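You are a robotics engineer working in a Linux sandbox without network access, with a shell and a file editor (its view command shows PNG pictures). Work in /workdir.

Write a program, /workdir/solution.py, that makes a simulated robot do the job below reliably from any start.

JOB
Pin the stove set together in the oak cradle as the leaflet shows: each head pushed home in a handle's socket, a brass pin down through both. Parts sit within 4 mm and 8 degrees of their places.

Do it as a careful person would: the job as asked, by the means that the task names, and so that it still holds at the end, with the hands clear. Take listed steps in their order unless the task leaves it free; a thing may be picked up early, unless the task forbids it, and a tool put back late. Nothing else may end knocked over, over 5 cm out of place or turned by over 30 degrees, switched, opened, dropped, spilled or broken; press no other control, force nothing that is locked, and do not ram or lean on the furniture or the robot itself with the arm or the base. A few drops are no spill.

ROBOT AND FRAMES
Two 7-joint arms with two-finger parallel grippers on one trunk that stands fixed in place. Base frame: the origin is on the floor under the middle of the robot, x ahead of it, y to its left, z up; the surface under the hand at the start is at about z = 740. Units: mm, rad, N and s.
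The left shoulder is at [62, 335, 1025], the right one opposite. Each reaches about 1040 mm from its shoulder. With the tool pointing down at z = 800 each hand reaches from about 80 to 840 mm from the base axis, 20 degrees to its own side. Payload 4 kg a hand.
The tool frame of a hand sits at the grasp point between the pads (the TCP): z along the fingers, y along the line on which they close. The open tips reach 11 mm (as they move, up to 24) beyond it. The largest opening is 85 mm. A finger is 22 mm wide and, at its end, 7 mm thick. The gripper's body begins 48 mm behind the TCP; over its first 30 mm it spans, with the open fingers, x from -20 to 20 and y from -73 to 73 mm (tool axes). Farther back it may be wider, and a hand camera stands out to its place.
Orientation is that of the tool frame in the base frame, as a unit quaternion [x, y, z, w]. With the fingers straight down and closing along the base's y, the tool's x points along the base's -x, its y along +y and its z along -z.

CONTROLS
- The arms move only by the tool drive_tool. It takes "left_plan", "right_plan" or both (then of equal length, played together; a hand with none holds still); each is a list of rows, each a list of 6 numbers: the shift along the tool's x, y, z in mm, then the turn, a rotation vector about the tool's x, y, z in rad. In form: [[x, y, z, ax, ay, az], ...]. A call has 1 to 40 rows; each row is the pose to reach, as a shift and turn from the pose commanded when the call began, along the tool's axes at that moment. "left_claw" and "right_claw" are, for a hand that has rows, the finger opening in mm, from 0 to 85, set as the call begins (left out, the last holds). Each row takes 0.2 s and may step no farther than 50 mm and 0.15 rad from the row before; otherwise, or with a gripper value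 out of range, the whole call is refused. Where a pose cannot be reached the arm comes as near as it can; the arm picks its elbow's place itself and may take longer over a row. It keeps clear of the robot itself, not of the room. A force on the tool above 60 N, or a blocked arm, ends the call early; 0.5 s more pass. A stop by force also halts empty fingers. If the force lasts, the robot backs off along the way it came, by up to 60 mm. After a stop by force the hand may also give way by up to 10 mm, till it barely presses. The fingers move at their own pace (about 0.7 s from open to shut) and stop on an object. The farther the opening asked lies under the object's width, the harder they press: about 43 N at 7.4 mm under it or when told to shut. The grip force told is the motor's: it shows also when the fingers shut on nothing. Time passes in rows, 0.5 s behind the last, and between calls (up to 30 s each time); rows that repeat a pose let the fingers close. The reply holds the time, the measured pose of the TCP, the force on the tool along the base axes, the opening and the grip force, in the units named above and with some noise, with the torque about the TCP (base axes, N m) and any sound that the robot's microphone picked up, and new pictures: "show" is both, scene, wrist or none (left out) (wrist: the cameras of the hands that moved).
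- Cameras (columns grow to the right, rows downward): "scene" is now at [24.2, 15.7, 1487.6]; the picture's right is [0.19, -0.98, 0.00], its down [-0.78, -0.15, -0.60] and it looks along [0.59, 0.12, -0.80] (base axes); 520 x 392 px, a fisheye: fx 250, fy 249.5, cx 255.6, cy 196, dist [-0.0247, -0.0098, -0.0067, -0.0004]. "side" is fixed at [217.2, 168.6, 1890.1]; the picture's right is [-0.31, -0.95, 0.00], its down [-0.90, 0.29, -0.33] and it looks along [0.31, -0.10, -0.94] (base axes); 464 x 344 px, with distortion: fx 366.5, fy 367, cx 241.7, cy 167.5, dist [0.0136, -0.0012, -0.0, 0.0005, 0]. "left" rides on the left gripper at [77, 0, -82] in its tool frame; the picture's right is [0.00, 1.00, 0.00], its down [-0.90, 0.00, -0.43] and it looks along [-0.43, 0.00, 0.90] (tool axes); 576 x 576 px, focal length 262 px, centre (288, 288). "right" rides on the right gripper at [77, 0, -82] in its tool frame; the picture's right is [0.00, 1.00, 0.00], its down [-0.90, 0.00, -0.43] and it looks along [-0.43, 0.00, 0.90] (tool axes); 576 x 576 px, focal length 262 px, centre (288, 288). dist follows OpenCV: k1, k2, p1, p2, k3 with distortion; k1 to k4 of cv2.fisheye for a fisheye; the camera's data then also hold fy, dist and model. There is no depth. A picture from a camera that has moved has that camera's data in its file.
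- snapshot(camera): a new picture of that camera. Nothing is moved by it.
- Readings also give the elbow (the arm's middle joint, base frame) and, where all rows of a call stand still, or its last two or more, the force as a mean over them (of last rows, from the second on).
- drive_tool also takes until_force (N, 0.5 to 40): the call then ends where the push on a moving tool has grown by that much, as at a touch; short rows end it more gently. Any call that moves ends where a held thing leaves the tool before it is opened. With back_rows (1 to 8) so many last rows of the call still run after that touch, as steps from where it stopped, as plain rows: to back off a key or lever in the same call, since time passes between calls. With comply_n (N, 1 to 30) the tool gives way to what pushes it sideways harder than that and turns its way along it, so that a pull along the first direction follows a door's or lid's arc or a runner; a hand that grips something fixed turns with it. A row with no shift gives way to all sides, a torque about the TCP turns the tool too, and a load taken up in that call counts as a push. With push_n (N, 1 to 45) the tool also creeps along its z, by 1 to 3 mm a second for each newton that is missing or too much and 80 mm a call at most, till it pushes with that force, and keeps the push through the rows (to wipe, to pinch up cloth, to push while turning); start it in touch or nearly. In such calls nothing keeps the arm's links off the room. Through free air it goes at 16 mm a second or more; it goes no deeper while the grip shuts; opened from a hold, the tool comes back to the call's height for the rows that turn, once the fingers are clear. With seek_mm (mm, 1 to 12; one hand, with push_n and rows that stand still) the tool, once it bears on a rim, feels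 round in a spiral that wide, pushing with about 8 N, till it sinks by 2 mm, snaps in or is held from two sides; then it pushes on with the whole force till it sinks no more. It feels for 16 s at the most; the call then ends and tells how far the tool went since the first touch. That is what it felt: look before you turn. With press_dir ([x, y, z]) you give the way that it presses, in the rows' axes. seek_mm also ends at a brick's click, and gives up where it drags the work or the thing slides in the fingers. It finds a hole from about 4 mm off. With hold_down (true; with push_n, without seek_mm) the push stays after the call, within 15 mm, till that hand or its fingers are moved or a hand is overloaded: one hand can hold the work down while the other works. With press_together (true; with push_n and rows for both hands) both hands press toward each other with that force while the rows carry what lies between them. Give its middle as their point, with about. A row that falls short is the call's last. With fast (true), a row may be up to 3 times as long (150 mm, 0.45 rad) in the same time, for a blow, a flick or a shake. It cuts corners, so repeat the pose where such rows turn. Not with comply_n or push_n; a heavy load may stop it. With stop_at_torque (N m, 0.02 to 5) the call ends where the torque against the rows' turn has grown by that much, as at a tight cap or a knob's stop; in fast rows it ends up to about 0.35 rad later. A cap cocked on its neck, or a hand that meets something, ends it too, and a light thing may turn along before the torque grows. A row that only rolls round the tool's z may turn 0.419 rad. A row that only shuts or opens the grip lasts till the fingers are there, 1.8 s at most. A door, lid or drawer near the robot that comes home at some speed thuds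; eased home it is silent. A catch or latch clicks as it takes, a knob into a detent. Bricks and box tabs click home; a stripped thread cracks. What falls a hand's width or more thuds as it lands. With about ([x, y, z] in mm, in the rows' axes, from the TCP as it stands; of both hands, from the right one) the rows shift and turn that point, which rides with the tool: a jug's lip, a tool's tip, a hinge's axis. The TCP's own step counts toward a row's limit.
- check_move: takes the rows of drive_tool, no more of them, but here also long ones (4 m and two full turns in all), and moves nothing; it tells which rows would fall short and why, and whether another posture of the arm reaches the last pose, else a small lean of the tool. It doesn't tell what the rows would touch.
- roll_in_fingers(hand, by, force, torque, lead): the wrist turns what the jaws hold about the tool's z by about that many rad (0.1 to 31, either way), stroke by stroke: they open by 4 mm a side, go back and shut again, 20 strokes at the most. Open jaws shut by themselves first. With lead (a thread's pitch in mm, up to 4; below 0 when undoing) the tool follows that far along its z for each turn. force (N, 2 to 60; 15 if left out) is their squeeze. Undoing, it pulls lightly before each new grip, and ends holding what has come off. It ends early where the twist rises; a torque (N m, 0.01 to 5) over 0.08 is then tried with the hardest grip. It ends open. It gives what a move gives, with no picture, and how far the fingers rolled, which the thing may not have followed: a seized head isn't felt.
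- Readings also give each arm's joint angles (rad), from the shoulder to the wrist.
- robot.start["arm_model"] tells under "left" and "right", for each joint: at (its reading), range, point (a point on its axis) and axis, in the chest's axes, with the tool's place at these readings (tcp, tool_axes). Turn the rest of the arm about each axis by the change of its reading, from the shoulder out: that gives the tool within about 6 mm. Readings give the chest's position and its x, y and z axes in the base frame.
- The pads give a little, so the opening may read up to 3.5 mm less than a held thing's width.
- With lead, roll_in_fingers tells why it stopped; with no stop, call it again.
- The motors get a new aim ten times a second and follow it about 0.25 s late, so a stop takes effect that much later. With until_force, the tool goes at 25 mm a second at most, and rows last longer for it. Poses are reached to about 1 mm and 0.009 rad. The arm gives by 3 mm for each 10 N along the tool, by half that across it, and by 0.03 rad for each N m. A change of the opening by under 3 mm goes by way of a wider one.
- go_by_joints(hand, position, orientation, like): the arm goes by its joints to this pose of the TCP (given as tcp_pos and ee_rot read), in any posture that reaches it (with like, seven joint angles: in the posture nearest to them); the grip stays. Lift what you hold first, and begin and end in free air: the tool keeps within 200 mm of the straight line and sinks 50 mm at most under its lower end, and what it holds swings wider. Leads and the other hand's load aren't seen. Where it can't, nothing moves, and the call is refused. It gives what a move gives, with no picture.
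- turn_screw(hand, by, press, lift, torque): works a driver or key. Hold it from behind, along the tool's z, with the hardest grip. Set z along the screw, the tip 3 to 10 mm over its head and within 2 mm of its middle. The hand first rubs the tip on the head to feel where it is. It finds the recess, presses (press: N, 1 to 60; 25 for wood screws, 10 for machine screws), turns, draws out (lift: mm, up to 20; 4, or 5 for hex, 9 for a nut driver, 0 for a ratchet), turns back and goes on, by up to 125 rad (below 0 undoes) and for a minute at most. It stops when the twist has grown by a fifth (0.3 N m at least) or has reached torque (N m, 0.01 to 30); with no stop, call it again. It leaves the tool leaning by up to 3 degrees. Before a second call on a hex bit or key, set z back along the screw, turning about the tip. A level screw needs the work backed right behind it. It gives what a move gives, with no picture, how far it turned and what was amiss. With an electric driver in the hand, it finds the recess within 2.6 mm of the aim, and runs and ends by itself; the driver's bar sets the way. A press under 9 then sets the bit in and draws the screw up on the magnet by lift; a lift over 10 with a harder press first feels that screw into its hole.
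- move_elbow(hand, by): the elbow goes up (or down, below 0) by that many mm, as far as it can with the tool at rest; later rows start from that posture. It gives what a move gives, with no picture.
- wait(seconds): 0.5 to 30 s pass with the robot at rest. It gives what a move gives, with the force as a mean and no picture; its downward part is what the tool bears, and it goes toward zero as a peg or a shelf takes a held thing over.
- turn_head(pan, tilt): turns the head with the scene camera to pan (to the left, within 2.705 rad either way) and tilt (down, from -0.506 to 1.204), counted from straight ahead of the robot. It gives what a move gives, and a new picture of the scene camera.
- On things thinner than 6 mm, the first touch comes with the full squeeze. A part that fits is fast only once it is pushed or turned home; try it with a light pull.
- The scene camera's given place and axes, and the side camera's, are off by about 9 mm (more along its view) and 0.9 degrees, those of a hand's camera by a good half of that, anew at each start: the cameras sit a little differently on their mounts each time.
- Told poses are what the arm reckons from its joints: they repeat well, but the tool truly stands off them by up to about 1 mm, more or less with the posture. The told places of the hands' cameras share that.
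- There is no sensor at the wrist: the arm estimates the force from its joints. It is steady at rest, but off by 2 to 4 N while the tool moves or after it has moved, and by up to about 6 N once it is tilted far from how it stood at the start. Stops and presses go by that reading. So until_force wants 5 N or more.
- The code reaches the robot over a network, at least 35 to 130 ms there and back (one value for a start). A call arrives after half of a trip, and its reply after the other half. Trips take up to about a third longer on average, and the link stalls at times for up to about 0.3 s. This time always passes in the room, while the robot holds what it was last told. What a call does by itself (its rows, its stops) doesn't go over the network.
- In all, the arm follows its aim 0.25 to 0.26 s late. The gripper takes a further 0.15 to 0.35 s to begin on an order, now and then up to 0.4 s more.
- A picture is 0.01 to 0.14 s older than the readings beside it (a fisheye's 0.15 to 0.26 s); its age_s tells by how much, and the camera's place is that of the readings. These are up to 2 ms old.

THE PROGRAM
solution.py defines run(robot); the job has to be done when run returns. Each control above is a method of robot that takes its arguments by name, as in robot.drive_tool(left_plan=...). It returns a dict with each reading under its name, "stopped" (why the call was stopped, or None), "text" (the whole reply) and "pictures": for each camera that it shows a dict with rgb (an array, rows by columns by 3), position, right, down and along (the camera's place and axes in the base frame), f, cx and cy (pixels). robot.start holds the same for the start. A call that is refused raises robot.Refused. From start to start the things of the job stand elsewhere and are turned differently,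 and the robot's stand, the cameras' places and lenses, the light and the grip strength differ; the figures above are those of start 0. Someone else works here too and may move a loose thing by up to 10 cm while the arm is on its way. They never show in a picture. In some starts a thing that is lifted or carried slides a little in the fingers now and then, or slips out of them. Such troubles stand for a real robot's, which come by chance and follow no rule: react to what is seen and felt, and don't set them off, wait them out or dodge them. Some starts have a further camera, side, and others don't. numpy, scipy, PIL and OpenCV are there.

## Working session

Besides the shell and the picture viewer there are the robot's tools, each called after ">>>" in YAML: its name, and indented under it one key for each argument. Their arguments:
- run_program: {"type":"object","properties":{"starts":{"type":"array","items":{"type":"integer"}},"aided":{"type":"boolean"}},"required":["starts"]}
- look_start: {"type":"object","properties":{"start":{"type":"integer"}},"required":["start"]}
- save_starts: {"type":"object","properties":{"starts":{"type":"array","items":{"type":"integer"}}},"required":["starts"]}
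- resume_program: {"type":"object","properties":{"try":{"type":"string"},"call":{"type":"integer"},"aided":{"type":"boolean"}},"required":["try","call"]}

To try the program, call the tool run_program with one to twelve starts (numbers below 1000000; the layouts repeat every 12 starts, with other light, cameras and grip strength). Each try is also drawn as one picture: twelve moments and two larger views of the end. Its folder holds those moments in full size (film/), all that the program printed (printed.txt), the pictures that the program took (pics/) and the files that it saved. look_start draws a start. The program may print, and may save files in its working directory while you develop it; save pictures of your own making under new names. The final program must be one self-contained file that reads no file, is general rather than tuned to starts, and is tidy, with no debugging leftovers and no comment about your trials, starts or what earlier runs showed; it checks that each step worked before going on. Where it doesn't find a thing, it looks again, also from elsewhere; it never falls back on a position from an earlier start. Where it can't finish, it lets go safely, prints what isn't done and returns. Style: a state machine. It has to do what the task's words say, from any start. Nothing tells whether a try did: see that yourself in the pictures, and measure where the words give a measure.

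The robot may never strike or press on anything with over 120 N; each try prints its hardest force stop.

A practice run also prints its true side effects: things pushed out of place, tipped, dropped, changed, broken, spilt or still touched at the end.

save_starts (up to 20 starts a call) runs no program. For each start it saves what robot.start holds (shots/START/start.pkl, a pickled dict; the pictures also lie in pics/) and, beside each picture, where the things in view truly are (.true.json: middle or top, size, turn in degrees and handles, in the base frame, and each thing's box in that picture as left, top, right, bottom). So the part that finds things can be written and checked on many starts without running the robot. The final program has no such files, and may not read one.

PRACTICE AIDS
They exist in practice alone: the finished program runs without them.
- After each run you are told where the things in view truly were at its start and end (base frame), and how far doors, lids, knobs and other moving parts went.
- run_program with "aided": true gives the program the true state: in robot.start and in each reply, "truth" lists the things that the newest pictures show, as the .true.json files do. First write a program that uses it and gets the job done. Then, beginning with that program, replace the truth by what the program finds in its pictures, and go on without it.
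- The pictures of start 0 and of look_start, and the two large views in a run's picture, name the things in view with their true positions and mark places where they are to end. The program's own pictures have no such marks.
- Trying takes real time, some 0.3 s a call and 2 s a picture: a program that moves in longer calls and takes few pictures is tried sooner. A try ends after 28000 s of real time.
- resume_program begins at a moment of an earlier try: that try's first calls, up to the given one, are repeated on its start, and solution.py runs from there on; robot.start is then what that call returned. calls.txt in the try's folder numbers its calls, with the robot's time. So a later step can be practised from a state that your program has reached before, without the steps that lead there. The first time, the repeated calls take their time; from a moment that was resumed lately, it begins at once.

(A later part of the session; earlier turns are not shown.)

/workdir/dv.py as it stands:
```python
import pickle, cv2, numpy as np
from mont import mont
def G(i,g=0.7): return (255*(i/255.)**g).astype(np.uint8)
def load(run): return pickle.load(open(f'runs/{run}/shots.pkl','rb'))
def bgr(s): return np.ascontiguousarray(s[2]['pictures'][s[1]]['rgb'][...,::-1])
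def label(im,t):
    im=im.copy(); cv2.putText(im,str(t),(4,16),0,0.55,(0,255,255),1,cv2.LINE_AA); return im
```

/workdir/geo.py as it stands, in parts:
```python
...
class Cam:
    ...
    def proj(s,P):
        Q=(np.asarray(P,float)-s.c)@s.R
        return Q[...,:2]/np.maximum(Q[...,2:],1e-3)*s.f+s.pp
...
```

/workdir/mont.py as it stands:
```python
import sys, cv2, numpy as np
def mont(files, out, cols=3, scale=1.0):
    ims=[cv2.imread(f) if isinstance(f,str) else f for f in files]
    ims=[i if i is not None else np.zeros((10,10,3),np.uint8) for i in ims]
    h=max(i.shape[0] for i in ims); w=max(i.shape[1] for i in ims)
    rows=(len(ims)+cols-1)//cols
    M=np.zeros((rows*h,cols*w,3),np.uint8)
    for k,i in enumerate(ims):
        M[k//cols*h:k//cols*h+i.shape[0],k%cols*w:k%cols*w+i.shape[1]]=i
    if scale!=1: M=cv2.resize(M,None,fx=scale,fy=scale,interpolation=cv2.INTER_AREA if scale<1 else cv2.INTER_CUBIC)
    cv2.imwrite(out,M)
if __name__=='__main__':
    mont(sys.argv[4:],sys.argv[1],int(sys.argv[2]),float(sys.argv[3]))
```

View /workdir/v/a.png

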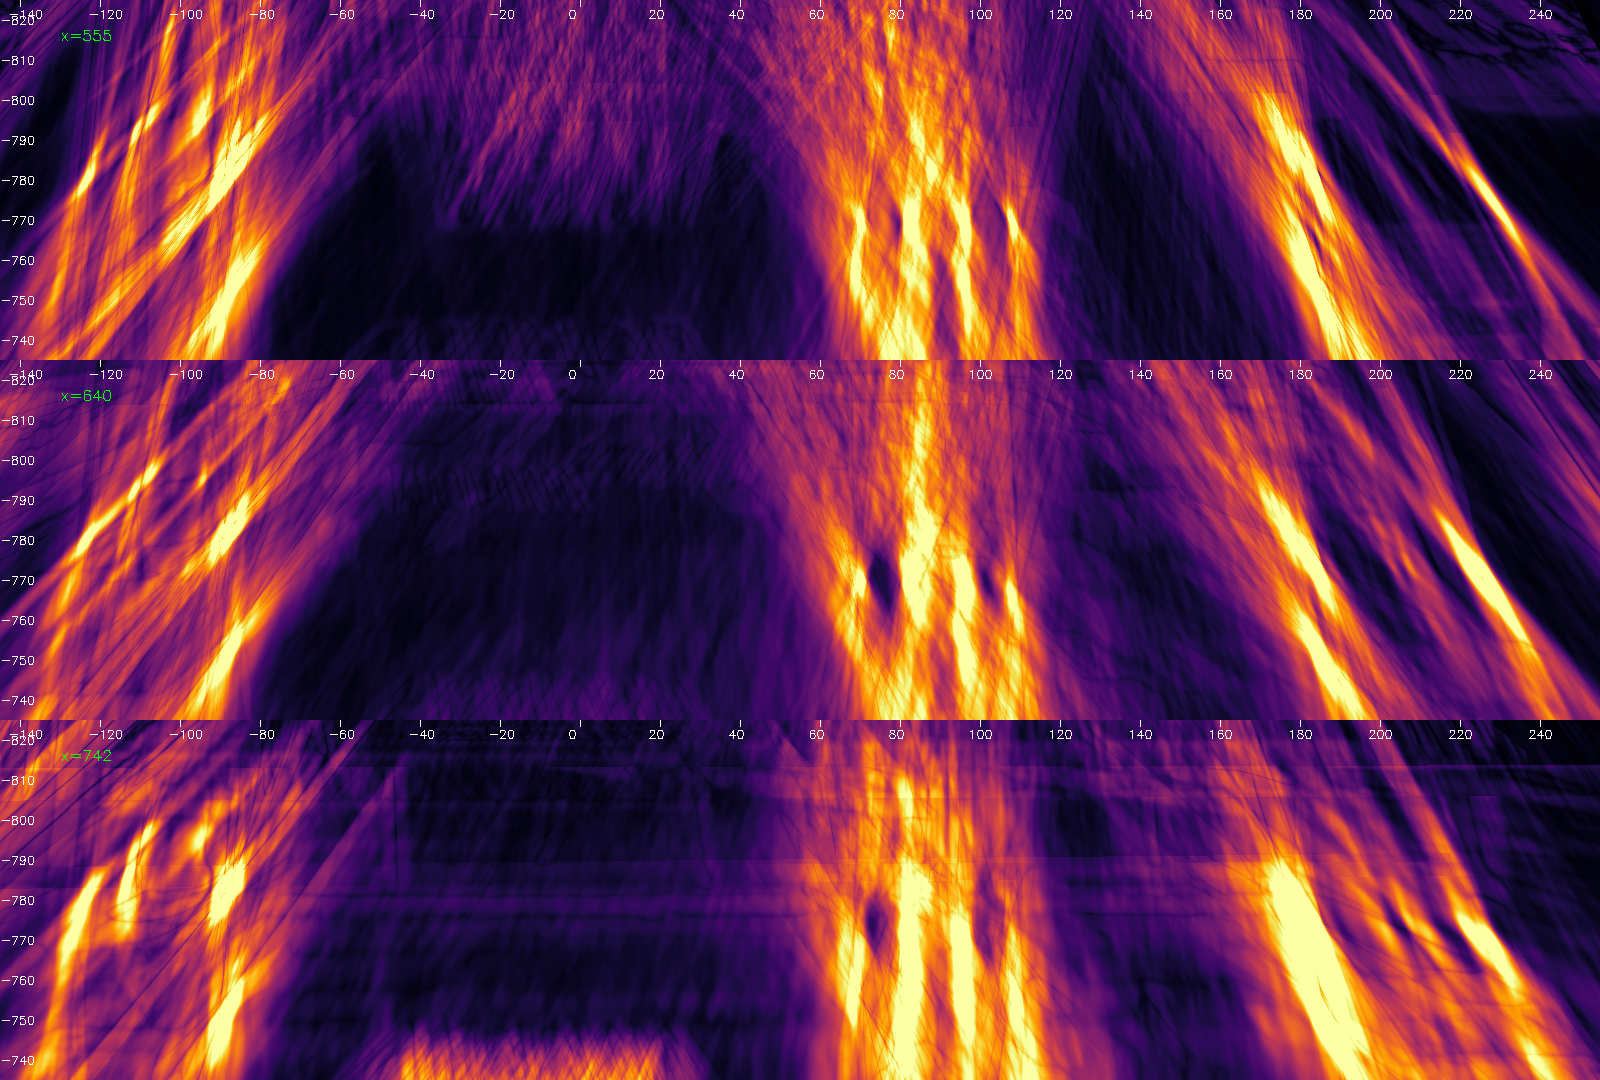

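```bash
mkdir -p /workdir/src; cd /workdir; cat > src/10_geometry.py <<'E'
# ---------------------------------------------------------------- geometry

EX, EY, EZ = np.eye(3)


def unit(v):
    v = np.asarray(v, float)
    return v / np.maximum(np.linalg.norm(v, axis=-1, keepdims=True), 1e-9)


def turn(axis, degrees):
    return Rotation.from_rotvec(unit(axis) * np.radians(degrees)).as_matrix()


def frame(position=(0, 0, 0), rotation=np.eye(3)):
    pose = np.eye(4)
    pose[:3, :3], pose[:3, 3] = rotation, position
    return pose


def twist(six):
    """The pose that a shift (mm) and a rotation vector (rad) describe."""
    return frame(six[:3], Rotation.from_rotvec(six[3:6]).as_matrix())


def untwist(pose):
    return np.r_[pose[:3, 3], Rotation.from_matrix(pose[:3, :3]).as_rotvec()]


def inverse(pose):
    return frame(-pose[:3, :3].T @ pose[:3, 3], pose[:3, :3].T)


def apply(pose, points):
    return np.asarray(points, float) @ pose[:3, :3].T + pose[:3, 3]


def shifted(pose, by):
    return frame(by) @ pose


def heading(vector):
    return np.degrees(np.arctan2(vector[1], vector[0]))


def wrap(degrees):
    return (degrees + 180.0) % 360.0 - 180.0


def angle_between(a, b):
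    return np.degrees(np.arccos(np.clip(unit(a) @ unit(b), -1, 1)))


def gap(a, b):
    """Distance (mm) and angle (degrees) between two poses."""
    six = untwist(inverse(a) @ b)
    return np.linalg.norm(six[:3]), np.degrees(np.linalg.norm(six[3:]))


E
cat > src/20_shapes.py <<'E'
# ---------------------------------------------------------------- shapes

class Shape:
    """A rigid body made of lofts, with the edges that a camera can see on it."""

    def __init__(self, spacing=3.0):
        self.spacing = spacing
        self.edges = np.zeros((0, 13))     # point, direction, two face normals, crease flag
        self.pieces = []                   # corners of the convex pieces
        self.planes = []

    def _edge(self, a, b, normal_a, normal_b, crease):
        length = np.linalg.norm(b - a)
        if length < 0.3:
            return
        count = max(1, int(length / self.spacing + 0.37))
        points = a + np.outer((np.arange(count) + 0.5) / count, b - a)
        rest = np.r_[unit(b - a), normal_a, normal_b, crease]
        self.edges = np.vstack([self.edges, np.c_[points, np.tile(rest, (count, 1))]])

    def loft(self, sections, ends=(True, True), edges=True):
        """Add the solid that runs through a row of convex cross sections."""
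        s = np.asarray(sections, float)
        count = s.shape[1]
        ahead = np.roll(s, -1, axis=1)
        middles = s.mean(axis=1)
        normals = unit(np.cross(ahead[1:] - s[:-1], s[1:] - ahead[:-1]))
        outward = (s[1:] + ahead[:-1]) / 2 - (middles[1:] + middles[:-1])[:, None] / 2
        normals *= np.sign((normals * outward).sum(-1).sum(-1))[:, None, None]
        caps = []
        for ring, away in ((s[0], middles[0] - middles[1]), (s[-1], middles[-1] - middles[-2])):
            normal = unit(np.cross(ring[1] - ring[0], ring[2] - ring[1]))
            caps.append(np.tile(normal * np.sign(normal @ away), (count, 1)))
        faces = np.concatenate([caps[:1], normals, caps[1:]])
        for i in range(len(s)):
            if i:
                corners = s[i - 1:i + 1].reshape(-1, 3)
                self.pieces.append(corners)
                self.planes.append(np.unique(ConvexHull(corners).equations.round(3), axis=0))
            rim = edges and (0 < i < len(s) - 1 or ends[i > 0])
            for j in range(count):
                if rim:
                    a, b = faces[i, j], faces[i + 1, j]
                    self._edge(s[i, j], ahead[i, j], a, b, a @ b < 0.85)
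                if i and edges:
                    a, b = faces[i, j - 1], faces[i, j]
                    self._edge(s[i - 1, j], s[i, j], a, b, a @ b < 0.85 and count < 8)
        return self

    def box(self, xs, ys, zs, **options):
        ring = [(ys[0], zs[0]), (ys[1], zs[0]), (ys[1], zs[1]), (ys[0], zs[1])]
        return self.loft([[(x, y, z) for y, z in ring] for x in xs], **options)

    def rod(self, profile, pose=np.eye(4), sides=24, **options):
        """A round solid along x; the profile lists (x, radius) or (x, half width, half height)."""
        a = 2 * np.pi * np.arange(sides) / sides
        rings = [np.c_[np.full(sides, p[0]), p[1] * np.cos(a), p[-1] * np.sin(a)] for p in profile]
        return self.loft(apply(pose, rings), **options)

    def tube(self, path, radii, **options):
        """A round wire bent along a level path."""
        path = np.asarray(path, float)
        across = unit(np.cross(EZ, np.gradient(path, axis=0)))
        a = 2 * np.pi * np.arange(10) / 10
        return self.loft([p + r * (np.outer(np.cos(a), n) + np.outer(np.sin(a), EZ))
                          for p, n, r in zip(path, across, radii)], **options)

    def mark(self, points, normals):
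        """A closed outline drawn on the surface, such as the rim of a hole."""
        normals = np.broadcast_to(normals, np.shape(points))
        for i in range(len(points)):
            normal = unit(normals[i - 1] + normals[i])
            self._edge(points[i - 1], points[i], normal, normal, True)
        return self

    def hides(self, eye, points, grown=-0.2):
        """Which of the points lie behind or inside this body, as seen from the eye."""
        hidden = np.zeros(len(points), bool)
        rays = eye - points
        for planes in self.planes:
            height = points @ planes[:, :3].T + planes[:, 3] - grown
            rate = rays @ planes[:, :3].T
            crossing = -height / np.where(np.abs(rate) < 1e-9, -1e-9, rate)
            enters = np.where(rate < 1e-9, crossing, 0).max(axis=1).clip(0)
            leaves = np.where(rate >= 1e-9, crossing, 1).min(axis=1).clip(None, 1)
            hidden |= enters < leaves
        return hidden

    def visible_edges(self, eye):
        """Indices of the edge points that show from the eye."""
        e = self.edges
        rays = eye - e[:, :3]
        first, second = (e[:, 6:9] * rays).sum(1) > 0, (e[:, 9:12] * rays).sum(1) > 0
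        index = np.flatnonzero((first != second) | (first & (e[:, 12] > 0)))
        lifted = e[index, :3] + 0.3 * unit(e[index, 6:9] + e[index, 9:12])
        return index[~self.hides(eye, lifted)]

    def clearance(self, points):
        """A lower bound of each point's distance from the body; below 0 inside it."""
        return np.min([(points @ p[:, :3].T + p[:, 3]).max(axis=1) for p in self.planes], axis=0)


def circle(centre, radius, count=12):
    a = 2 * np.pi * np.arange(count) / count
    return np.asarray(centre, float) + radius * np.c_[np.cos(a), np.sin(a), 0 * a]


def cross_holes(shape, x, rim, radius):
    """Mark both rims of an upright hole through a rod that lies along x."""
    for side in (1, -1):
        points = rim + x * EX
        points[:, 2] = side * np.sqrt(radius ** 2 - points[:, 1] ** 2)
        shape.mark(points, unit(points * (0, 1, 1)))


E
cat > src/00_head.py <<'E'
import cv2
import numpy as np
from scipy.spatial import ConvexHull
from scipy.spatial.transform import Rotation

E
cat > ofit.py <<'E'
"""offline parametric model fitting"""
from dv import *; from geo import *
for f in ('00_head','10_geometry','20_shapes'): exec(open(f'src/{f}.py').read())
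pic=lambda s:s[2]['pictures'][s[1]]
def fingermask(uv):
    u,v=uv.T
    return (u>3)&(u<572)&(v>3)&((v<332)|((v<470)&(u>210)&(u<372))|((v<400)&(np.abs(u-288)>160+(v-332)*1.3)))
def search(img,uv,nrm,R,sig=None):
    t=np.arange(-R-1,R+1.01,0.5); tan=nrm[:,::-1]*[1,-1]
    prof=0
    for o in (-1.2,0,1.2):
        m=(uv[:,None]+nrm[:,None]*t[None,:,None]+tan[:,None]*o).astype(np.float32)
        prof=prof+cv2.remap(img,m,None,cv2.INTER_CUBIC,borderMode=cv2.BORDER_REPLICATE)/3
    g=np.linalg.norm(prof[:,2:]-prof[:,:-2],axis=2); t=t[1:-1]
    br=np.linalg.norm(prof[:,1:-1],axis=2)
    pk=(g[:,1:-1]>=g[:,:-2])&(g[:,1:-1]>g[:,2:])
    st=(g/(br+40))[:,1:-1]
    sc=pk*np.minimum(st,0.12)*np.exp(-0.5*(t[1:-1]/(sig or R*0.7))**2)
    k=sc.argmax(1); i=np.arange(len(k))
    a,b,c=g[i,k],g[i,k+1],g[i,k+2]
    d=t[k+1]+0.25*(a-c)/np.minimum(a-2*b+c,-1e-6)
    w=np.clip((st[i,k]-0.015)/0.05,0,1)*pk[i,k]
    return np.where(w>0,d,0),w
def fit(build,par,free,shots,ranges=(5,4,3,2,2,1.5),prior={},mask=fingermask,verbose=True):
    """build(par)->(shape,pose); cameras corrected by par['L*'], par['R*']"""
    def cam(s,par): k=s[1][0].upper(); return Cam(pic(s),np.array([par[k+str(j)] for j in range(7)])*[1,1,1,.001,.001,.001,.001])
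    imgs=[cv2.GaussianBlur(pic(s)['rgb'].astype(np.float32),(0,0),0.5) for s in shots]
    p0=dict(par)
    for R in ranges:
        sh,T=build(par); P=apply(T,sh.edges[:,:3]); D=sh.edges[:,3:6]@T[:3,:3].T; obs=[]
        for s,im in zip(shots,imgs):
            c=cam(s,par); idx=sh.visible_edges(apply(inverse(T),c.c)); uv=c.proj(P[idx]); k=mask(uv); idx=idx[k]; uv=uv[k]
            if not len(idx): obs.append((idx,uv,uv,np.zeros(0),np.zeros(0))); continue
            tan=unit(c.proj(P[idx]+D[idx]*0.5)-uv); n=tan[:,::-1]*[1,-1]
            d,w=search(im,uv,n,R); obs.append((idx,uv,n,d,w))
        def disp(pp,P):
            return np.concatenate([((cam(s,pp).proj(P[o[0]])-o[1])*o[2]).sum(1) for s,o in zip(shots,obs)])
        J=[]
        for k in free:
            for eps in (1e-2,-1e-2):
                pp=dict(par); pp[k]+=eps
                if k[0] in 'LR' and k[1:].isdigit(): P2=P; break
                s2,T2=build(pp); P2=apply(T2,s2.edges[:,:3])
                if P2.shape==P.shape: break
            J.append(disp(pp,P2)/eps)
        J=np.array(J).T; d=np.concatenate([o[3] for o in obs]); w0=np.concatenate([o[4] for o in obs])
        x=np.zeros(len(free)); pw=np.array([1/prior.get(k,3.)**2 for k in free]); off=np.array([p0[k]-par[k] for k in free])
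        for it in range(10):
            e=d-J@x; w=w0/(1+(e/(0.25*R))**2)
            H=J.T@(J*w[:,None])+np.diag(pw); x=np.linalg.solve(H,J.T@(w*d)+pw*off)
        for k,v in zip(free,x): par[k]+=v
    if verbose:
        print('med|e| %.2f inl %.2f'%(np.median(np.abs(e[w0>0.5])),np.mean((np.abs(e)<1)&(w0>0.1))),' '.join('%s=%.2f'%(k,par[k]) for k in free))
    return par,[cam(s,par) for s in shots]
def overlay(sh,T,c,z=3,box=None,pad=12,size=None):
    idx=sh.visible_edges(apply(inverse(T),c.c)); uv=c.proj(apply(T,sh.edges[idx,:3]))
    if box is None:
        lo=np.clip(uv.min(0)-pad,0,575).astype(int); hi=np.clip(uv.max(0)+pad,0,575).astype(int); box=(*lo,*hi)
    if size: z=size/max(box[2]-box[0],box[3]-box[1])
    im=cv2.resize(G(c.rgb[box[1]:box[3],box[0]:box[2],::-1]),None,fx=z,fy=z,interpolation=cv2.INTER_CUBIC)
    for p in ((uv-box[:2]+0.5)*z-0.5): cv2.circle(im,tuple(np.round(p*16).astype(int)),14,(255,80,0),-1,cv2.LINE_AA,4)
    return im
def campar():
    x=np.load('cal0.npy'); p={}
    for k,o in (('L',0),('R',7)):
        for j in range(7): p[k+str(j)]=x[o+j]*(1 if j<3 else 1000)
    return p
E
cat > t3.py <<'E'
from ofit import *
import json
S=load('003_start0'); S2=load('002_start0')
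shots=S[7:18]+S[35:42]+S2[9:15]
UP=frame(rotation=turn(EY,-90))
def build(p):
    s=Shape(4.0); zb=p['zb']
    s.box((p['bx0'],p['bx1']),(p['by0'],p['by1']),(p['zt'],zb))
    for k in range(3):
        x=p['x%d'%k]
        s.box((x-p['pw'],x+p['pw']),(p['py']-p['pl'],p['py']+p['pl']),(zb,p['pz']))
        s.rod([(p['pz'],p['r0']),(p['z1'],p['r1']),(p['z2'],p['r2'])],frame((x,p['py'],0))@UP,sides=16)
        for y in (p['hy']-p['sd'],p['hy']+p['sd']):
            ys=(y-p['st'],y+p['st'])
            s.loft([[(xx,ys[0],zb),(xx,ys[1],zb),(xx,ys[1],p['sz']),(xx,ys[0],p['sz'])] for xx in (x-p['wi'],x+p['wi'])],ends=(0,0))
            for g in (1,-1):
                s.loft([[(x+g*a,yy,z) for a,z in ((p['wi'],zb),(p['wo'],zb),(p['wo'],p['tz']),(p['wt'],p['tz']),(p['wi'],p['cz']))] for yy in ys])
        s.loft([[(xx,y,z) for y,z in ((p['ry0'],zb),(p['ry1'],zb),(p['ry1'],p['rl%d'%k]),(p['rym'],p['rz%d'%k]),(p['ry0'],p['rz%d'%k]))] for xx in (x-p['rw%d'%k],x+p['rw%d'%k])])
    for x in (p['sx0'],p['sx1']):
        for y in (p['sy0'],p['sy1']): s.mark(circle((x,y,p['scz']),p['scr']),EZ)
    return s,np.eye(4)
if __name__=='__main__':
    p=campar()
    c=Cam(pic(S[11]),np.load('cal0.npy')[:7]); f=lambda u,v,z:c.onz(np.array([(u-1255)/1.089,v/1.089]),z)[:2]
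    print('peg blocks',[f(u,34,780.5)[0].round(1) for u in (1381,1440,1522,1577,1631,1688)])
    print('board',[f(u,250,751.5)[0].round(1) for u in (1380,1686)], f(1480,59,751.5))
    print('saddle',[f(u,292,800)[0].round(1) for u in (1368,1513,1584,1620,1701)])
    c=Cam(pic(S[7]),np.load('cal0.npy')[:7]); f=lambda u,v,z:c.onz(np.array([u/1.089,v/1.089]),z)[:2].round(1)
    print('rests',f(452,124,779.5),f(450,164,779.5),f(434,204,772.5),f(428,260,772.5),f(420,289,772.5),f(415,338,772.5),'board',f(494,112,751.5),f(448,344,751.5))
E
python3 t3.py
```

```text
peg blocks [np.float64(764.4), np.float64(720.1), np.float64(658.7), np.float64(617.7), np.float64(577.5), np.float64(535.2)]
board [np.float64(785.2), np.float64(524.4)] [ 699.33 -129.7 ]
saddle [np.float64(760.9), np.float64(661.5), np.float64(613.1), np.float64(588.6), np.float64(533.8)]
rests [539.8 182.2] [572.1 186.9] [608.5 180.7] [667.6 184.5] [702.4 180.9] [769.3 185. ] board [526.2 232.6] [791.5 240.5]
```

```bash
cd /workdir; cat > t4.py <<'E'
from t3 import *
p=campar()
p.update(zb=751.5,zt=740,bx0=524.5,bx1=788,by0=-130.5,by1=235,x0=556.2,x1=638.2,x2=742.5,pw=21,py=-105.7,pl=17.7,pz=780.5,r0=11,z1=790,r1=10,z2=802,r2=6,
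 hy=89,sd=13,st=6,wi=16.5,wo=24.5,wt=20.5,sz=770.5,tz=802,cz=795,ry0=184,ry1=228,rym=216,rw0=16,rw1=30,rw2=33,rz0=779.5,rz1=773,rz2=773,rl0=775,rl1=769,rl2=769,sx0=597.3,sx1=690.7,sy0=-60.8,sy1=150,scz=752,scr=3.6)
free=[k for k in p if not(k[0] in 'LR')]
p,c=fit(build,p,free,shots,(5,4,4,3),verbose=False)
p,c=fit(build,p,list(p),shots,(3,2,2,1.5),prior={k:5 for k in p if k[0] in 'LR'})
json.dump(p,open('cradle.json','w'))
sh,T=build(p)
mont([overlay(sh,T,c[3],box=(90,130,470,400),z=2.4),overlay(sh,T,c[17],box=(150,100,530,370),z=2.4),overlay(sh,T,c[7],box=(140,100,520,370),z=2.4),overlay(sh,T,c[10],box=(130,0,510,270),z=2.4)],'v/a.png',2)
E
time python3 t4.py
```

```text
med|e| 0.31 inl 0.89 L0=-3.58 L1=0.21 L2=1.67 L3=3.03 L4=-1.83 L5=4.41 L6=-1.44 R0=3.23 R1=-1.03 R2=3.18 R3=6.63 R4=3.11 R5=-1.40 R6=-5.32 zb=751.46 zt=741.89 bx0=525.20 bx1=785.28 by0=-130.18 by1=234.96 x0=555.06 x1=638.10 x2=742.45 pw=20.78 py=-105.15 pl=17.40 pz=781.54 r0=12.10 z1=789.65 r1=7.07 z2=803.59 r2=4.65 hy=88.89 sd=13.01 st=5.90 wi=16.82 wo=25.40 wt=20.60 sz=770.21 tz=791.43 cz=786.16 ry0=184.11 ry1=228.03 rym=220.45 rw0=15.78 rw1=29.89 rw2=34.01 rz0=779.60 rz1=773.48 rz2=773.34 rl0=775.81 rl1=769.82 rl2=770.08 sx0=597.34 sx1=690.26 sy0=-60.42 sy1=149.96 scz=752.61 scr=4.84
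real	0m13.846s
user	0m14.935s
sys	0m0.252s
```

View /workdir/v/a.png

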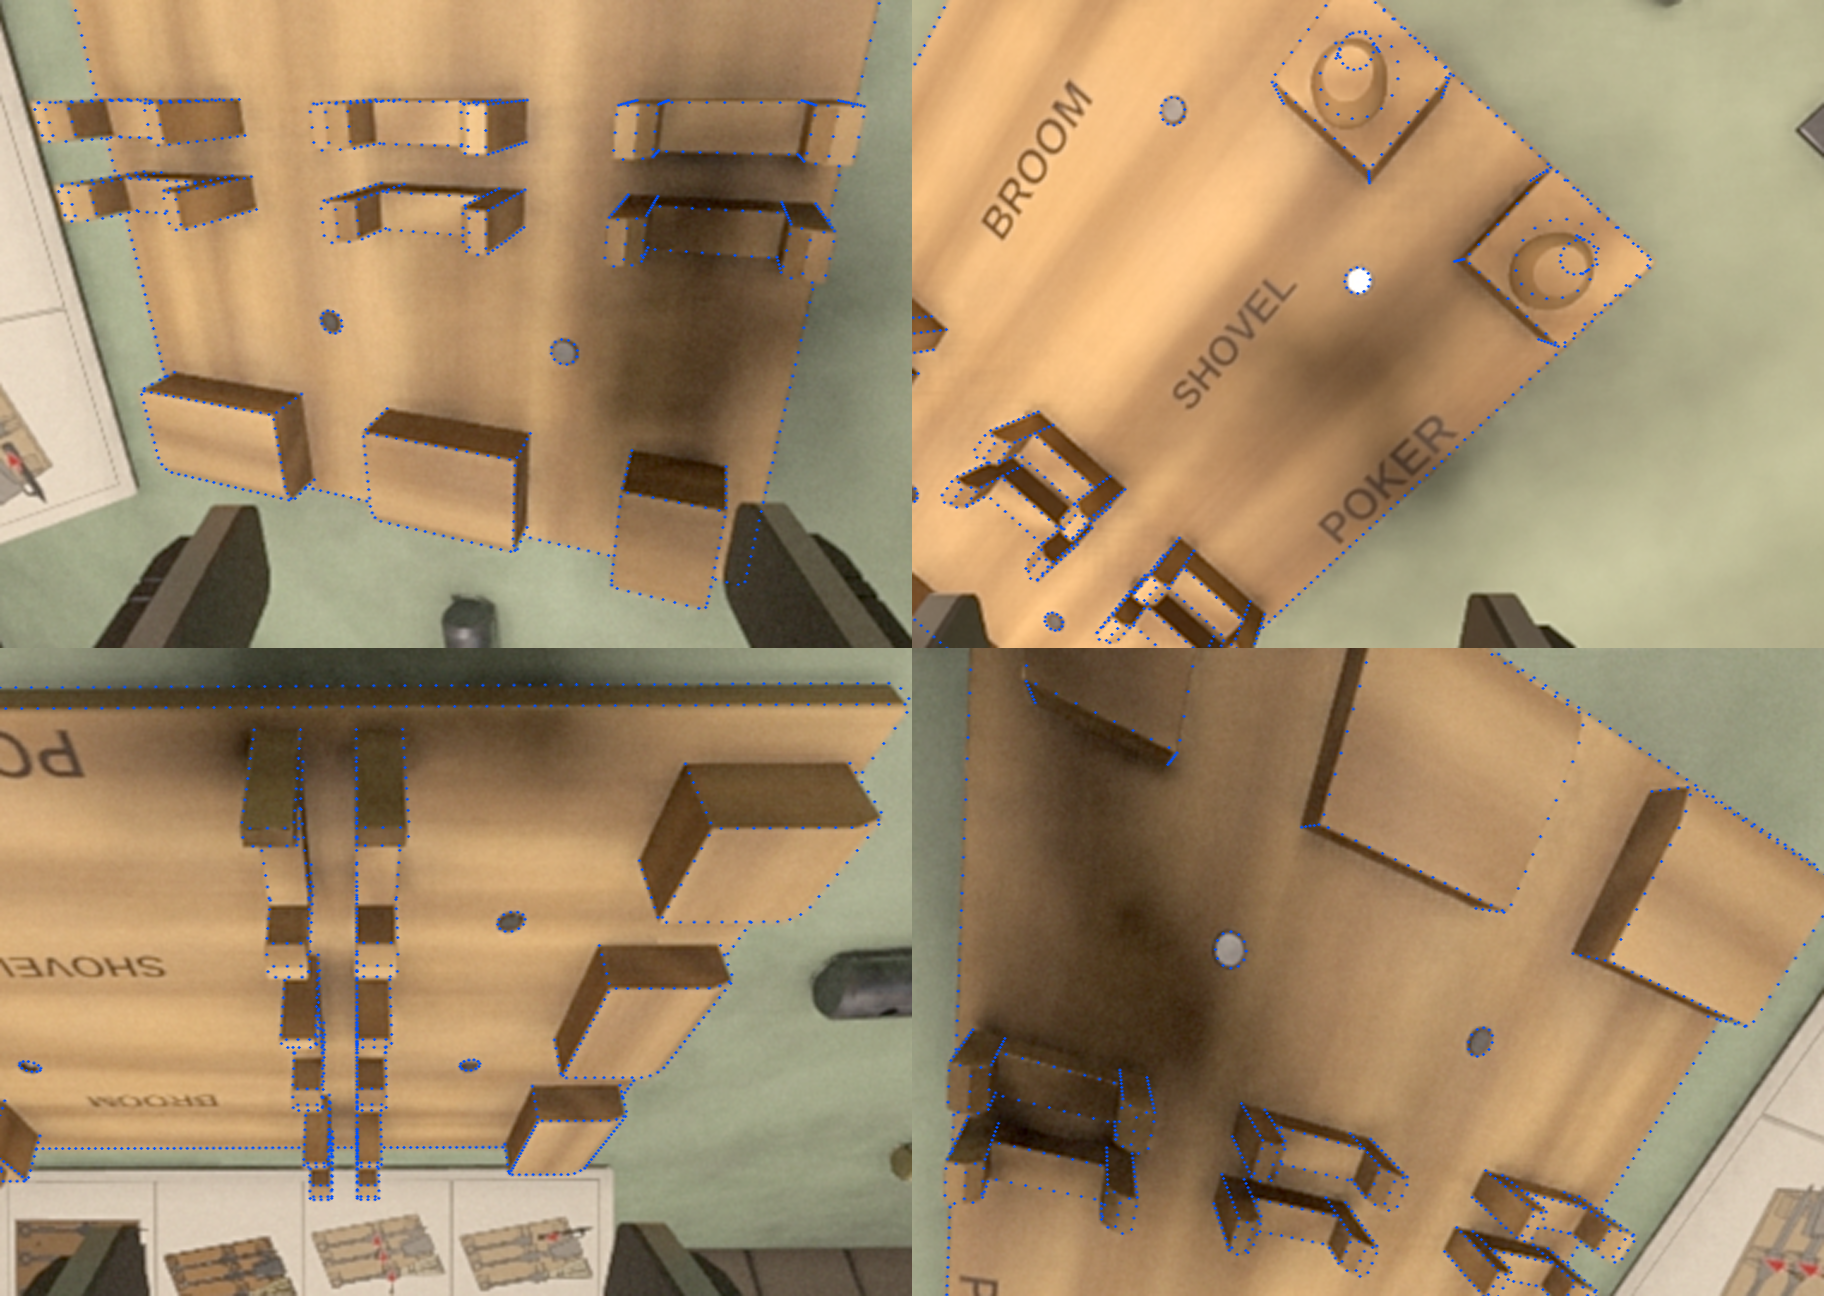

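```bash
cd /workdir; sed -i "s/frame((x,p\['py'\],0))@UP/frame((x,p['gy'],0))@UP/" t3.py; cat > t4.py <<'E'
from t3 import *
p=json.load(open('cradle.json')); p.update(gy=-101.2,r0=10.4,z1=790,r1=10,z2=796,r2=6.5,L6=0,R6=0)
p,c=fit(build,p,[k for k in p if k not in('L6','R6')],shots,(3,2,2,2,1.5),prior={k:5 for k in p if k[0] in 'LR'})
json.dump(p,open('cradle.json','w'))
sh,T=build(p)
ims=[overlay(sh,T,c[17],box=(330,90,480,240),z=3),overlay(sh,T,c[4],box=(220,10,370,160),z=3),overlay(sh,T,c[16],box=(150,130,300,280),z=3)]
mont(ims,'v/a.png',3)
# rectified pictures of the parts
def cam(s): k=s[1][0].upper(); return Cam(pic(s),np.array([p[k+str(j)] for j in range(7)])*[1,1,1,.001,.001,.001,.001])
def rect(s,cen,yaw,z,w=45,sc=4):
    X,Y=np.meshgrid(np.arange(-125,125,1/sc),np.arange(w,-w,-1/sc))
    P=apply(frame((*cen,z),turn(EZ,yaw)),np.stack([X,Y,0*X],-1)); cc=cam(s)
    im=G(cv2.remap(cc.rgb,cc.proj(P).astype(np.float32),None,cv2.INTER_CUBIC)[...,::-1].copy())
    for a in range(-120,121,10):
        x=int((a+125)*sc); cv2.line(im,(x,0),(x,6),(0,0,255)); 
        if a%20==0: cv2.putText(im,str(a),(x-12,18),0,0.4,(0,0,255))
    for a in range(-40,41,10): cv2.putText(im,'-%d'%a,(0,int((w-a)*sc)+4),0,0.4,(0,0,255))
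    return im
mont([rect(S[42],(604,-382),175,751,30),rect(S[44],(604,-382),175,751,30),rect(S[27],(433,380),-72,749),rect(S[19],(629,377),-86,752),rect(S[22],(802,537),-87,752,55),rect(S[20],(802,537),-87,752,55)],'v/b.png',2,0.95)
E
python3 t4.py
```

```text
med|e| 0.30 inl 0.92 L0=-3.59 L1=0.25 L2=1.51 L3=3.36 L4=-1.90 L5=4.47 R0=3.15 R1=-1.35 R2=2.08 R3=5.63 R4=3.30 R5=-1.29 zb=751.44 zt=740.92 bx0=525.21 bx1=785.15 by0=-130.14 by1=234.88 x0=555.05 x1=638.14 x2=742.51 pw=20.79 py=-105.22 pl=17.41 pz=781.41 r0=11.38 z1=789.03 r1=11.44 z2=796.18 r2=7.15 hy=88.88 sd=13.00 st=5.89 wi=16.81 wo=25.42 wt=20.60 sz=770.11 tz=791.29 cz=786.06 ry0=184.08 ry1=228.06 rym=220.45 rw0=15.79 rw1=29.88 rw2=33.99 rz0=779.58 rz1=773.40 rz2=773.14 rl0=775.70 rl1=769.65 rl2=769.77 sx0=597.36 sx1=690.27 sy0=-60.41 sy1=149.92 scz=752.53 scr=4.84 gy=-100.74
```

View /workdir/v/a.png

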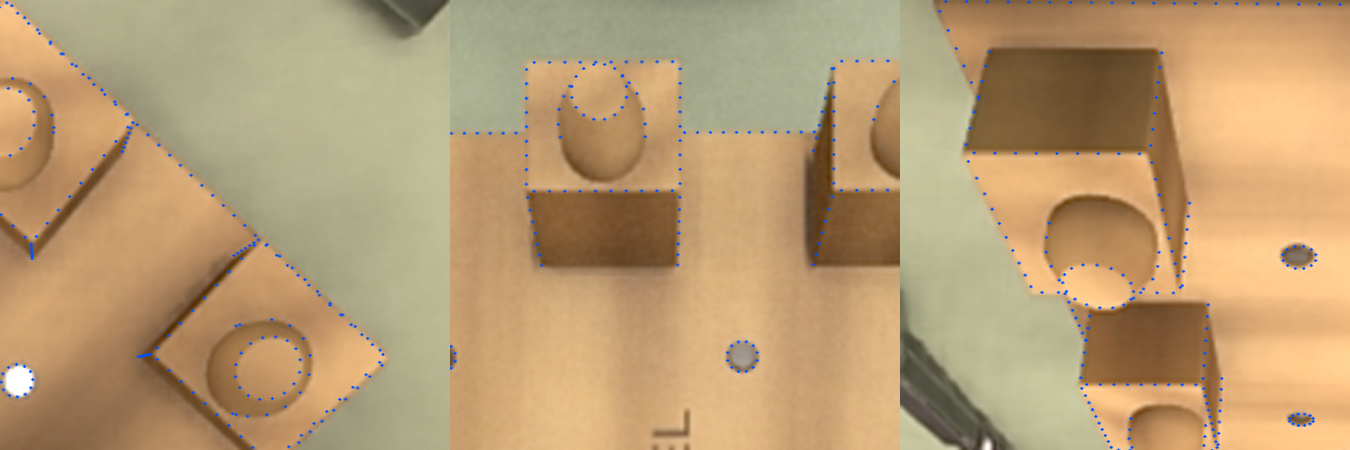

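View /workdir/v/b.png

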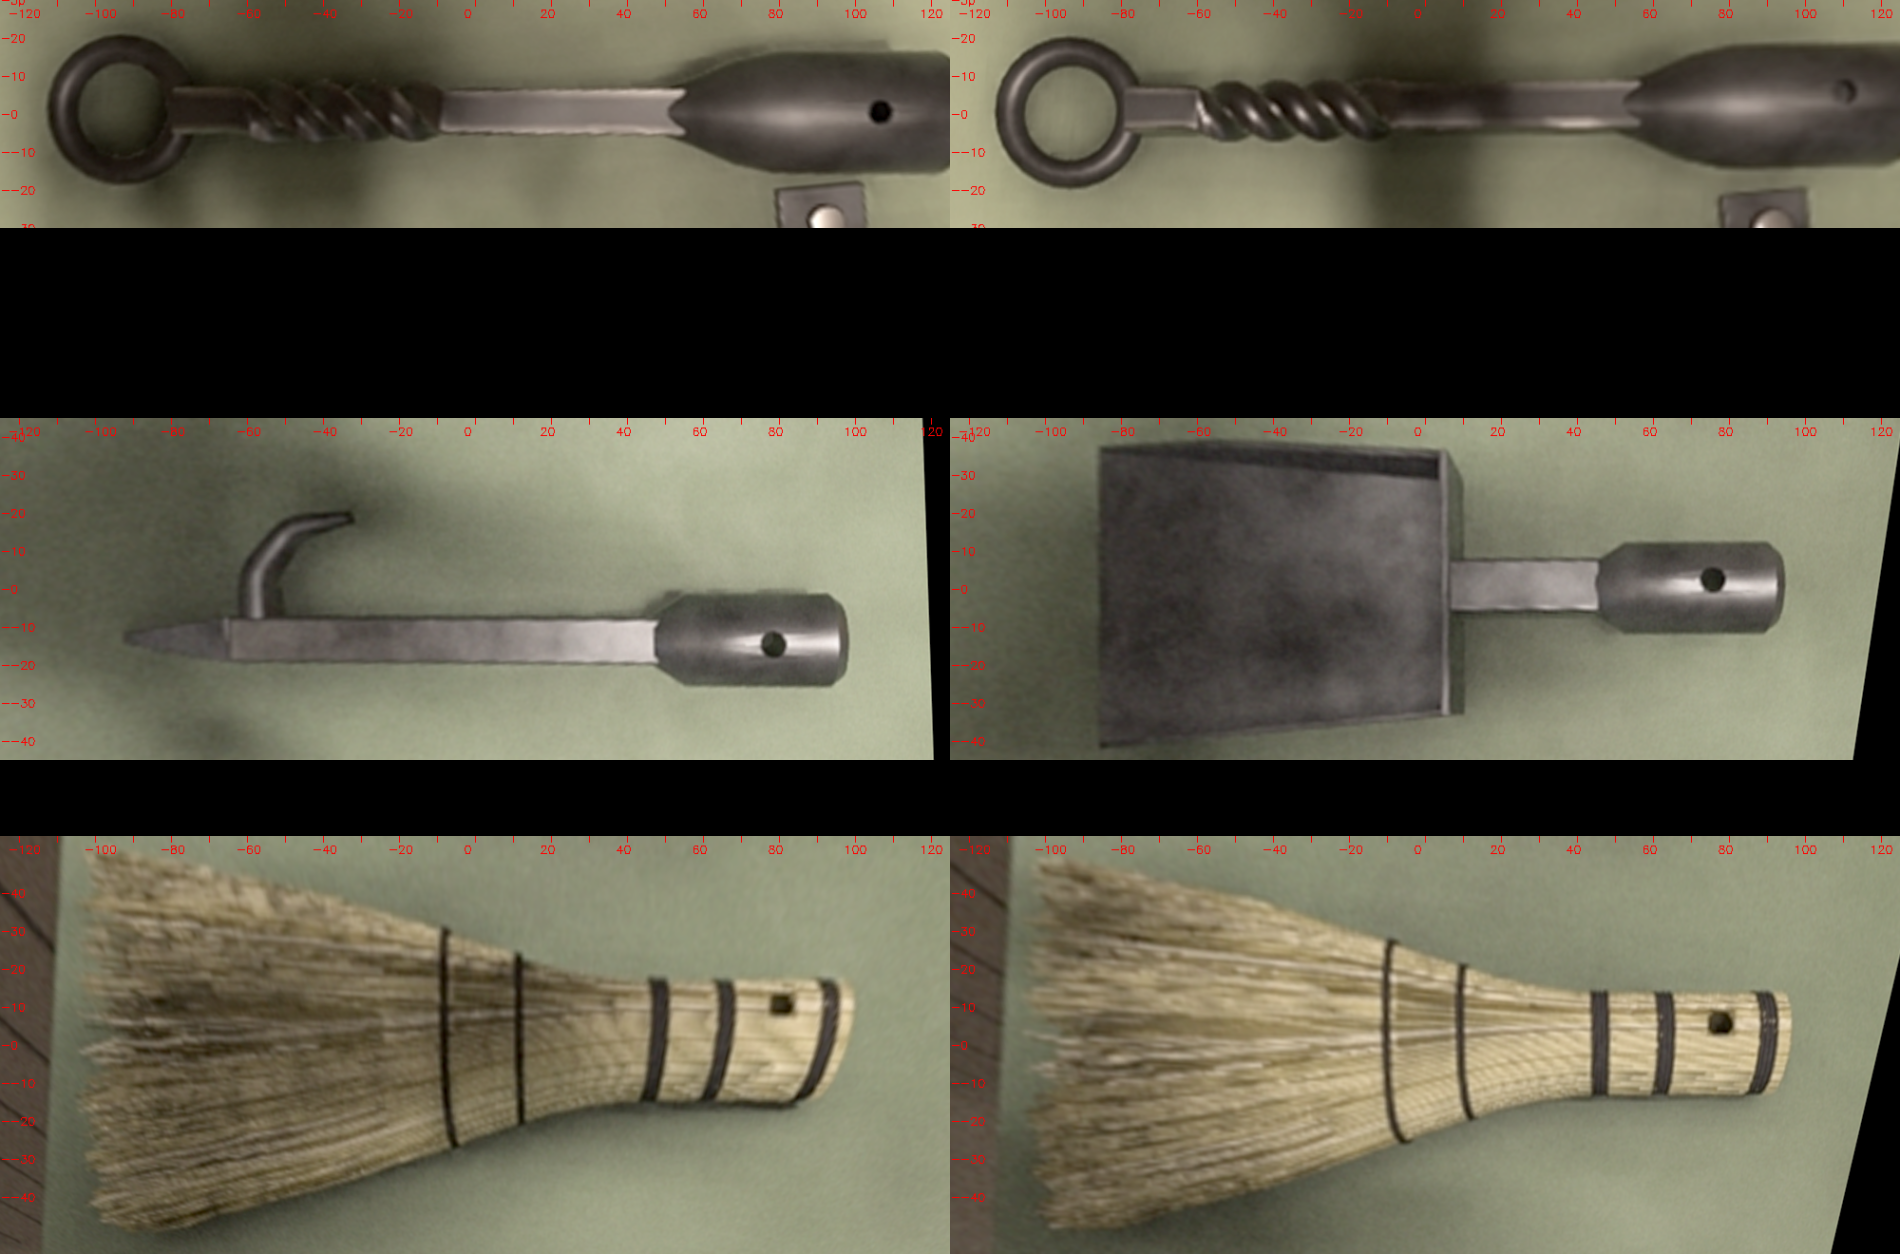

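```bash
cd /workdir; cat > t5.py <<'E'
from ofit import *
import json
S=load('003_start0'); S2=load('002_start0')
cp={k:v for k,v in json.load(open('cradle.json')).items() if k[0] in 'LR'}
def pose(p): return frame((p['X'],p['Y'],p['Z']),turn(EZ,p['yaw'])@turn(EY,p['pitch'])@turn(EX,p['roll']))
def handle(p):
    s=Shape(3.0); r=p['r']; b=p['b']
    s.rod([(p['m'],r),(p['c0'],r),(p['c1'],p['r1']),(p['c2'],p['r2'])],ends=(1,0))
    s.box((p['t0'],p['c2']),(-b,b),(-b,b),ends=(0,0)); s.box((p['e'],p['t1']),(-b,b),(-b,b),ends=(0,0))
    s.rod([(p['t1'],p['tr']),(p['t0'],p['tr'])],sides=12,ends=(0,0))
    s.tube(circle((p['g'],0,0),p['gr'],20)[list(range(1,20))],[p['gw']]*19,ends=(0,0))
    cross_holes(s,0,circle((0,0,0),p['h']),r)
    a=circle((0,0,0),p['ri'],16); s.mark(np.c_[np.full(16,p['m']),a[:,:2]],EX)
    return s,pose(p)
def plug(s,p):
    s.rod([(p['m'],p['rm']),(p['mc'],p['r']),(p['c0'],p['r']),(p['c1'],p['r1'])]); cross_holes(s,0,circle((0,0,0),p['h']),p['r'])
def poker(p):
    s=Shape(3.0); plug(s,p); b=p['b']
    s.loft([[(x,-w,-w),(x,w,-w),(x,w,w),(x,-w,w)] for x,w in ((p['c1'],b),(p['t0'],b),(p['t1'],p['tw']))],ends=(0,1))
    s.tube([(p['k%d'%i],p['l%d'%i],0) for i in range(5)],[p['w%d'%i] for i in range(5)],ends=(0,1))
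    return s,pose(p)
def shovel(p):
    s=Shape(3.0); plug(s,p); b=p['b']
    s.box((p['p0'],p['c1']),(-b,b),(-p['bz'],p['bz']),ends=(0,0))
    s.loft([[(x,-w,p['z0']),(x,w,p['z0']),(x,w,z),(x,-w,z)] for x,w,z in ((p['p0'],p['w0'],p['z1']),(p['pm'],p['w0']+(p['w1']-p['w0'])*(p['pm']-p['p0'])/(p['p1']-p['p0']),p['zm']),(p['p1'],p['w1'],p['z2']))])
    return s,pose(p)
def broom(p):
    s=Shape(3.0); r=p['r']
    s.rod([(p['m'],p['rm']),(p['mc'],r),(-35,r),(-50,p['w0'],p['h0']),(-67,p['w1'],p['h1']),(-86,p['w2'],p['h2']),(-125,p['w3'],p['h3']),(p['e'],p['w4'],p['h4'])],ends=(1,1))
    h=p['h']; cross_holes(s,0,np.array([(h,h,0),(h,0,0),(h,-h,0),(0,-h,0),(-h,-h,0),(-h,0,0),(-h,h,0),(0,h,0)],float),r)
    a=circle((0,0,0),1,16)[:,:2]
    for i in range(3):
        for g in (-1,1): s.mark(np.c_[np.full(16,p['b%d'%i]+g*p['bw']),a*(r+0.3)],np.c_[np.zeros(16),a])
    return s,pose(p)
def at(c,yaw,d): return dict(X=c[0]+d*np.cos(np.radians(yaw)),Y=c[1]+d*np.sin(np.radians(yaw)),yaw=yaw,roll=0)
PL=dict(m=18,rm=9.5,mc=15,r=12,c0=-22,c1=-29,r1=8,h=3.2)
jobs=dict(
 handle=(handle,dict(**at((604,-380.5),175,98),Z=755,pitch=-3.5,r=15.5,b=6,m=19,c0=-18,c1=-28,r1=13.5,c2=-43,r2=7,t0=-107,t1=-157,e=-176,tr=7.5,g=-190.5,gr=16,gw=3.6,h=3.2,ri=13),[S[i] for i in (42,43,44,45,46,47)]+[S2[i] for i in (21,22,24)]),
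 poker=(poker,dict(**at((433-12.9*.951,380-12.9*.309),-72,77),Z=753,pitch=-3,**PL,b=5.5,t0=-141,t1=-170,tw=1.2,k0=-134,l0=5,k1=-133.5,l1=15,k2=-129,l2=24,k3=-121,l3=30,k4=-109,l4=32,w0=3.8,w1=3.8,w2=3.6,w3=2.8,w4=1.4),[S[i] for i in (25,26,27)]+[S2[18]]),
 shovel=(shovel,dict(**at((629,377),-86,75),Z=752,pitch=0,**PL,b=6.5,bz=5,p0=-67,p1=-167,pm=-130,w0=34,w1=42,z0=-12,z1=9,zm=2,z2=-10),[S[i] for i in (18,19,24,25,23)][:4]+[S2[17],S2[19],S2[20]]),
 broom=(broom,dict(**at((802,537),-87,76),Z=752,pitch=0,m=18,rm=10,mc=15,r=12,w0=14.5,h0=12,w1=20,h1=11,w2=26,h2=11,w3=38,h3=11,w4=50,h4=10,e=-174,h=2.8,b0=11.5,b1=-13.5,b2=-30.5,bw=2),[S[i] for i in (20,21,22,23,24)]+[S2[20]]))
if __name__=='__main__':
    ims=[]; out={}
    for name,(b,p,shots) in jobs.items():
        p={**p,**cp}; ps=['X','Y','Z','yaw','pitch','roll']
        p,c=fit(b,p,ps,shots,(6,5,4,3),verbose=False)
        print(name,end=' '); p,c=fit(b,p,[k for k in p if k not in cp],shots,(3,3,2,2,1.5),prior={k:1.0 for k in p})
        sh,T=b(p); out[name]=p
        ims+=[overlay(sh,T,c[k],size=600) for k in ((1,3,5) if name=='handle' else (0,1,2) if name!='broom' else (0,2,3))]
    json.dump(out,open('parts.json','w')); mont(ims,'v/a.png',4,0.8)
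E
python3 t5.py
```

```text
handle med|e| 0.40 inl 0.85 X=509.50 Y=-374.15 yaw=174.79 roll=1.26 Z=757.75 pitch=-3.60 r=15.62 b=5.67 m=20.40 c0=-18.33 c1=-28.15 r1=13.64 c2=-43.06 r2=7.15 t0=-107.00 t1=-157.00 e=-176.00 tr=7.83 g=-190.19 gr=16.51 gw=4.01 h=2.76 ri=13.42
poker med|e| 0.41 inl 0.80 X=444.70 Y=303.55 yaw=-72.05 roll=-0.35 Z=753.48 pitch=-3.62 m=18.25 rm=9.48 mc=15.34 r=12.09 c0=-21.40 c1=-28.94 r1=6.94 h=3.16 b=5.46 t0=-141.64 t1=-169.97 tw=1.82 k0=-133.50 l0=5.00 k1=-133.48 l1=15.36 k2=-128.67 l2=24.46 k3=-121.17 l3=30.00 k4=-109.60 l4=32.19 w0=3.47 w1=3.65 w2=2.97 w3=2.97 w4=1.26
shovel med|e| 0.24 inl 0.91 X=634.38 Y=303.54 yaw=-85.82 roll=-0.22 Z=752.26 pitch=0.05 m=18.32 rm=9.40 mc=15.46 r=11.94 c0=-21.22 c1=-28.58 r1=7.64 h=3.01 b=6.50 bz=6.51 p0=-67.11 p1=-166.65 pm=-129.12 w0=33.40 w1=42.11 z0=-11.49 z1=9.66 zm=2.60 z2=-10.53
broom med|e| 0.35 inl 0.83 X=805.98 Y=461.98 yaw=-86.88 roll=0.40 Z=752.50 pitch=-0.13 m=17.12 rm=11.24 mc=14.93 r=12.02 w0=14.45 h0=12.44 w1=20.10 h1=12.02 w2=26.76 h2=10.41 w3=37.45 h3=10.37 w4=48.59 h4=9.84 e=-172.80 h=3.09 b0=11.62 b1=-13.38 b2=-29.40 bw=2.22
```

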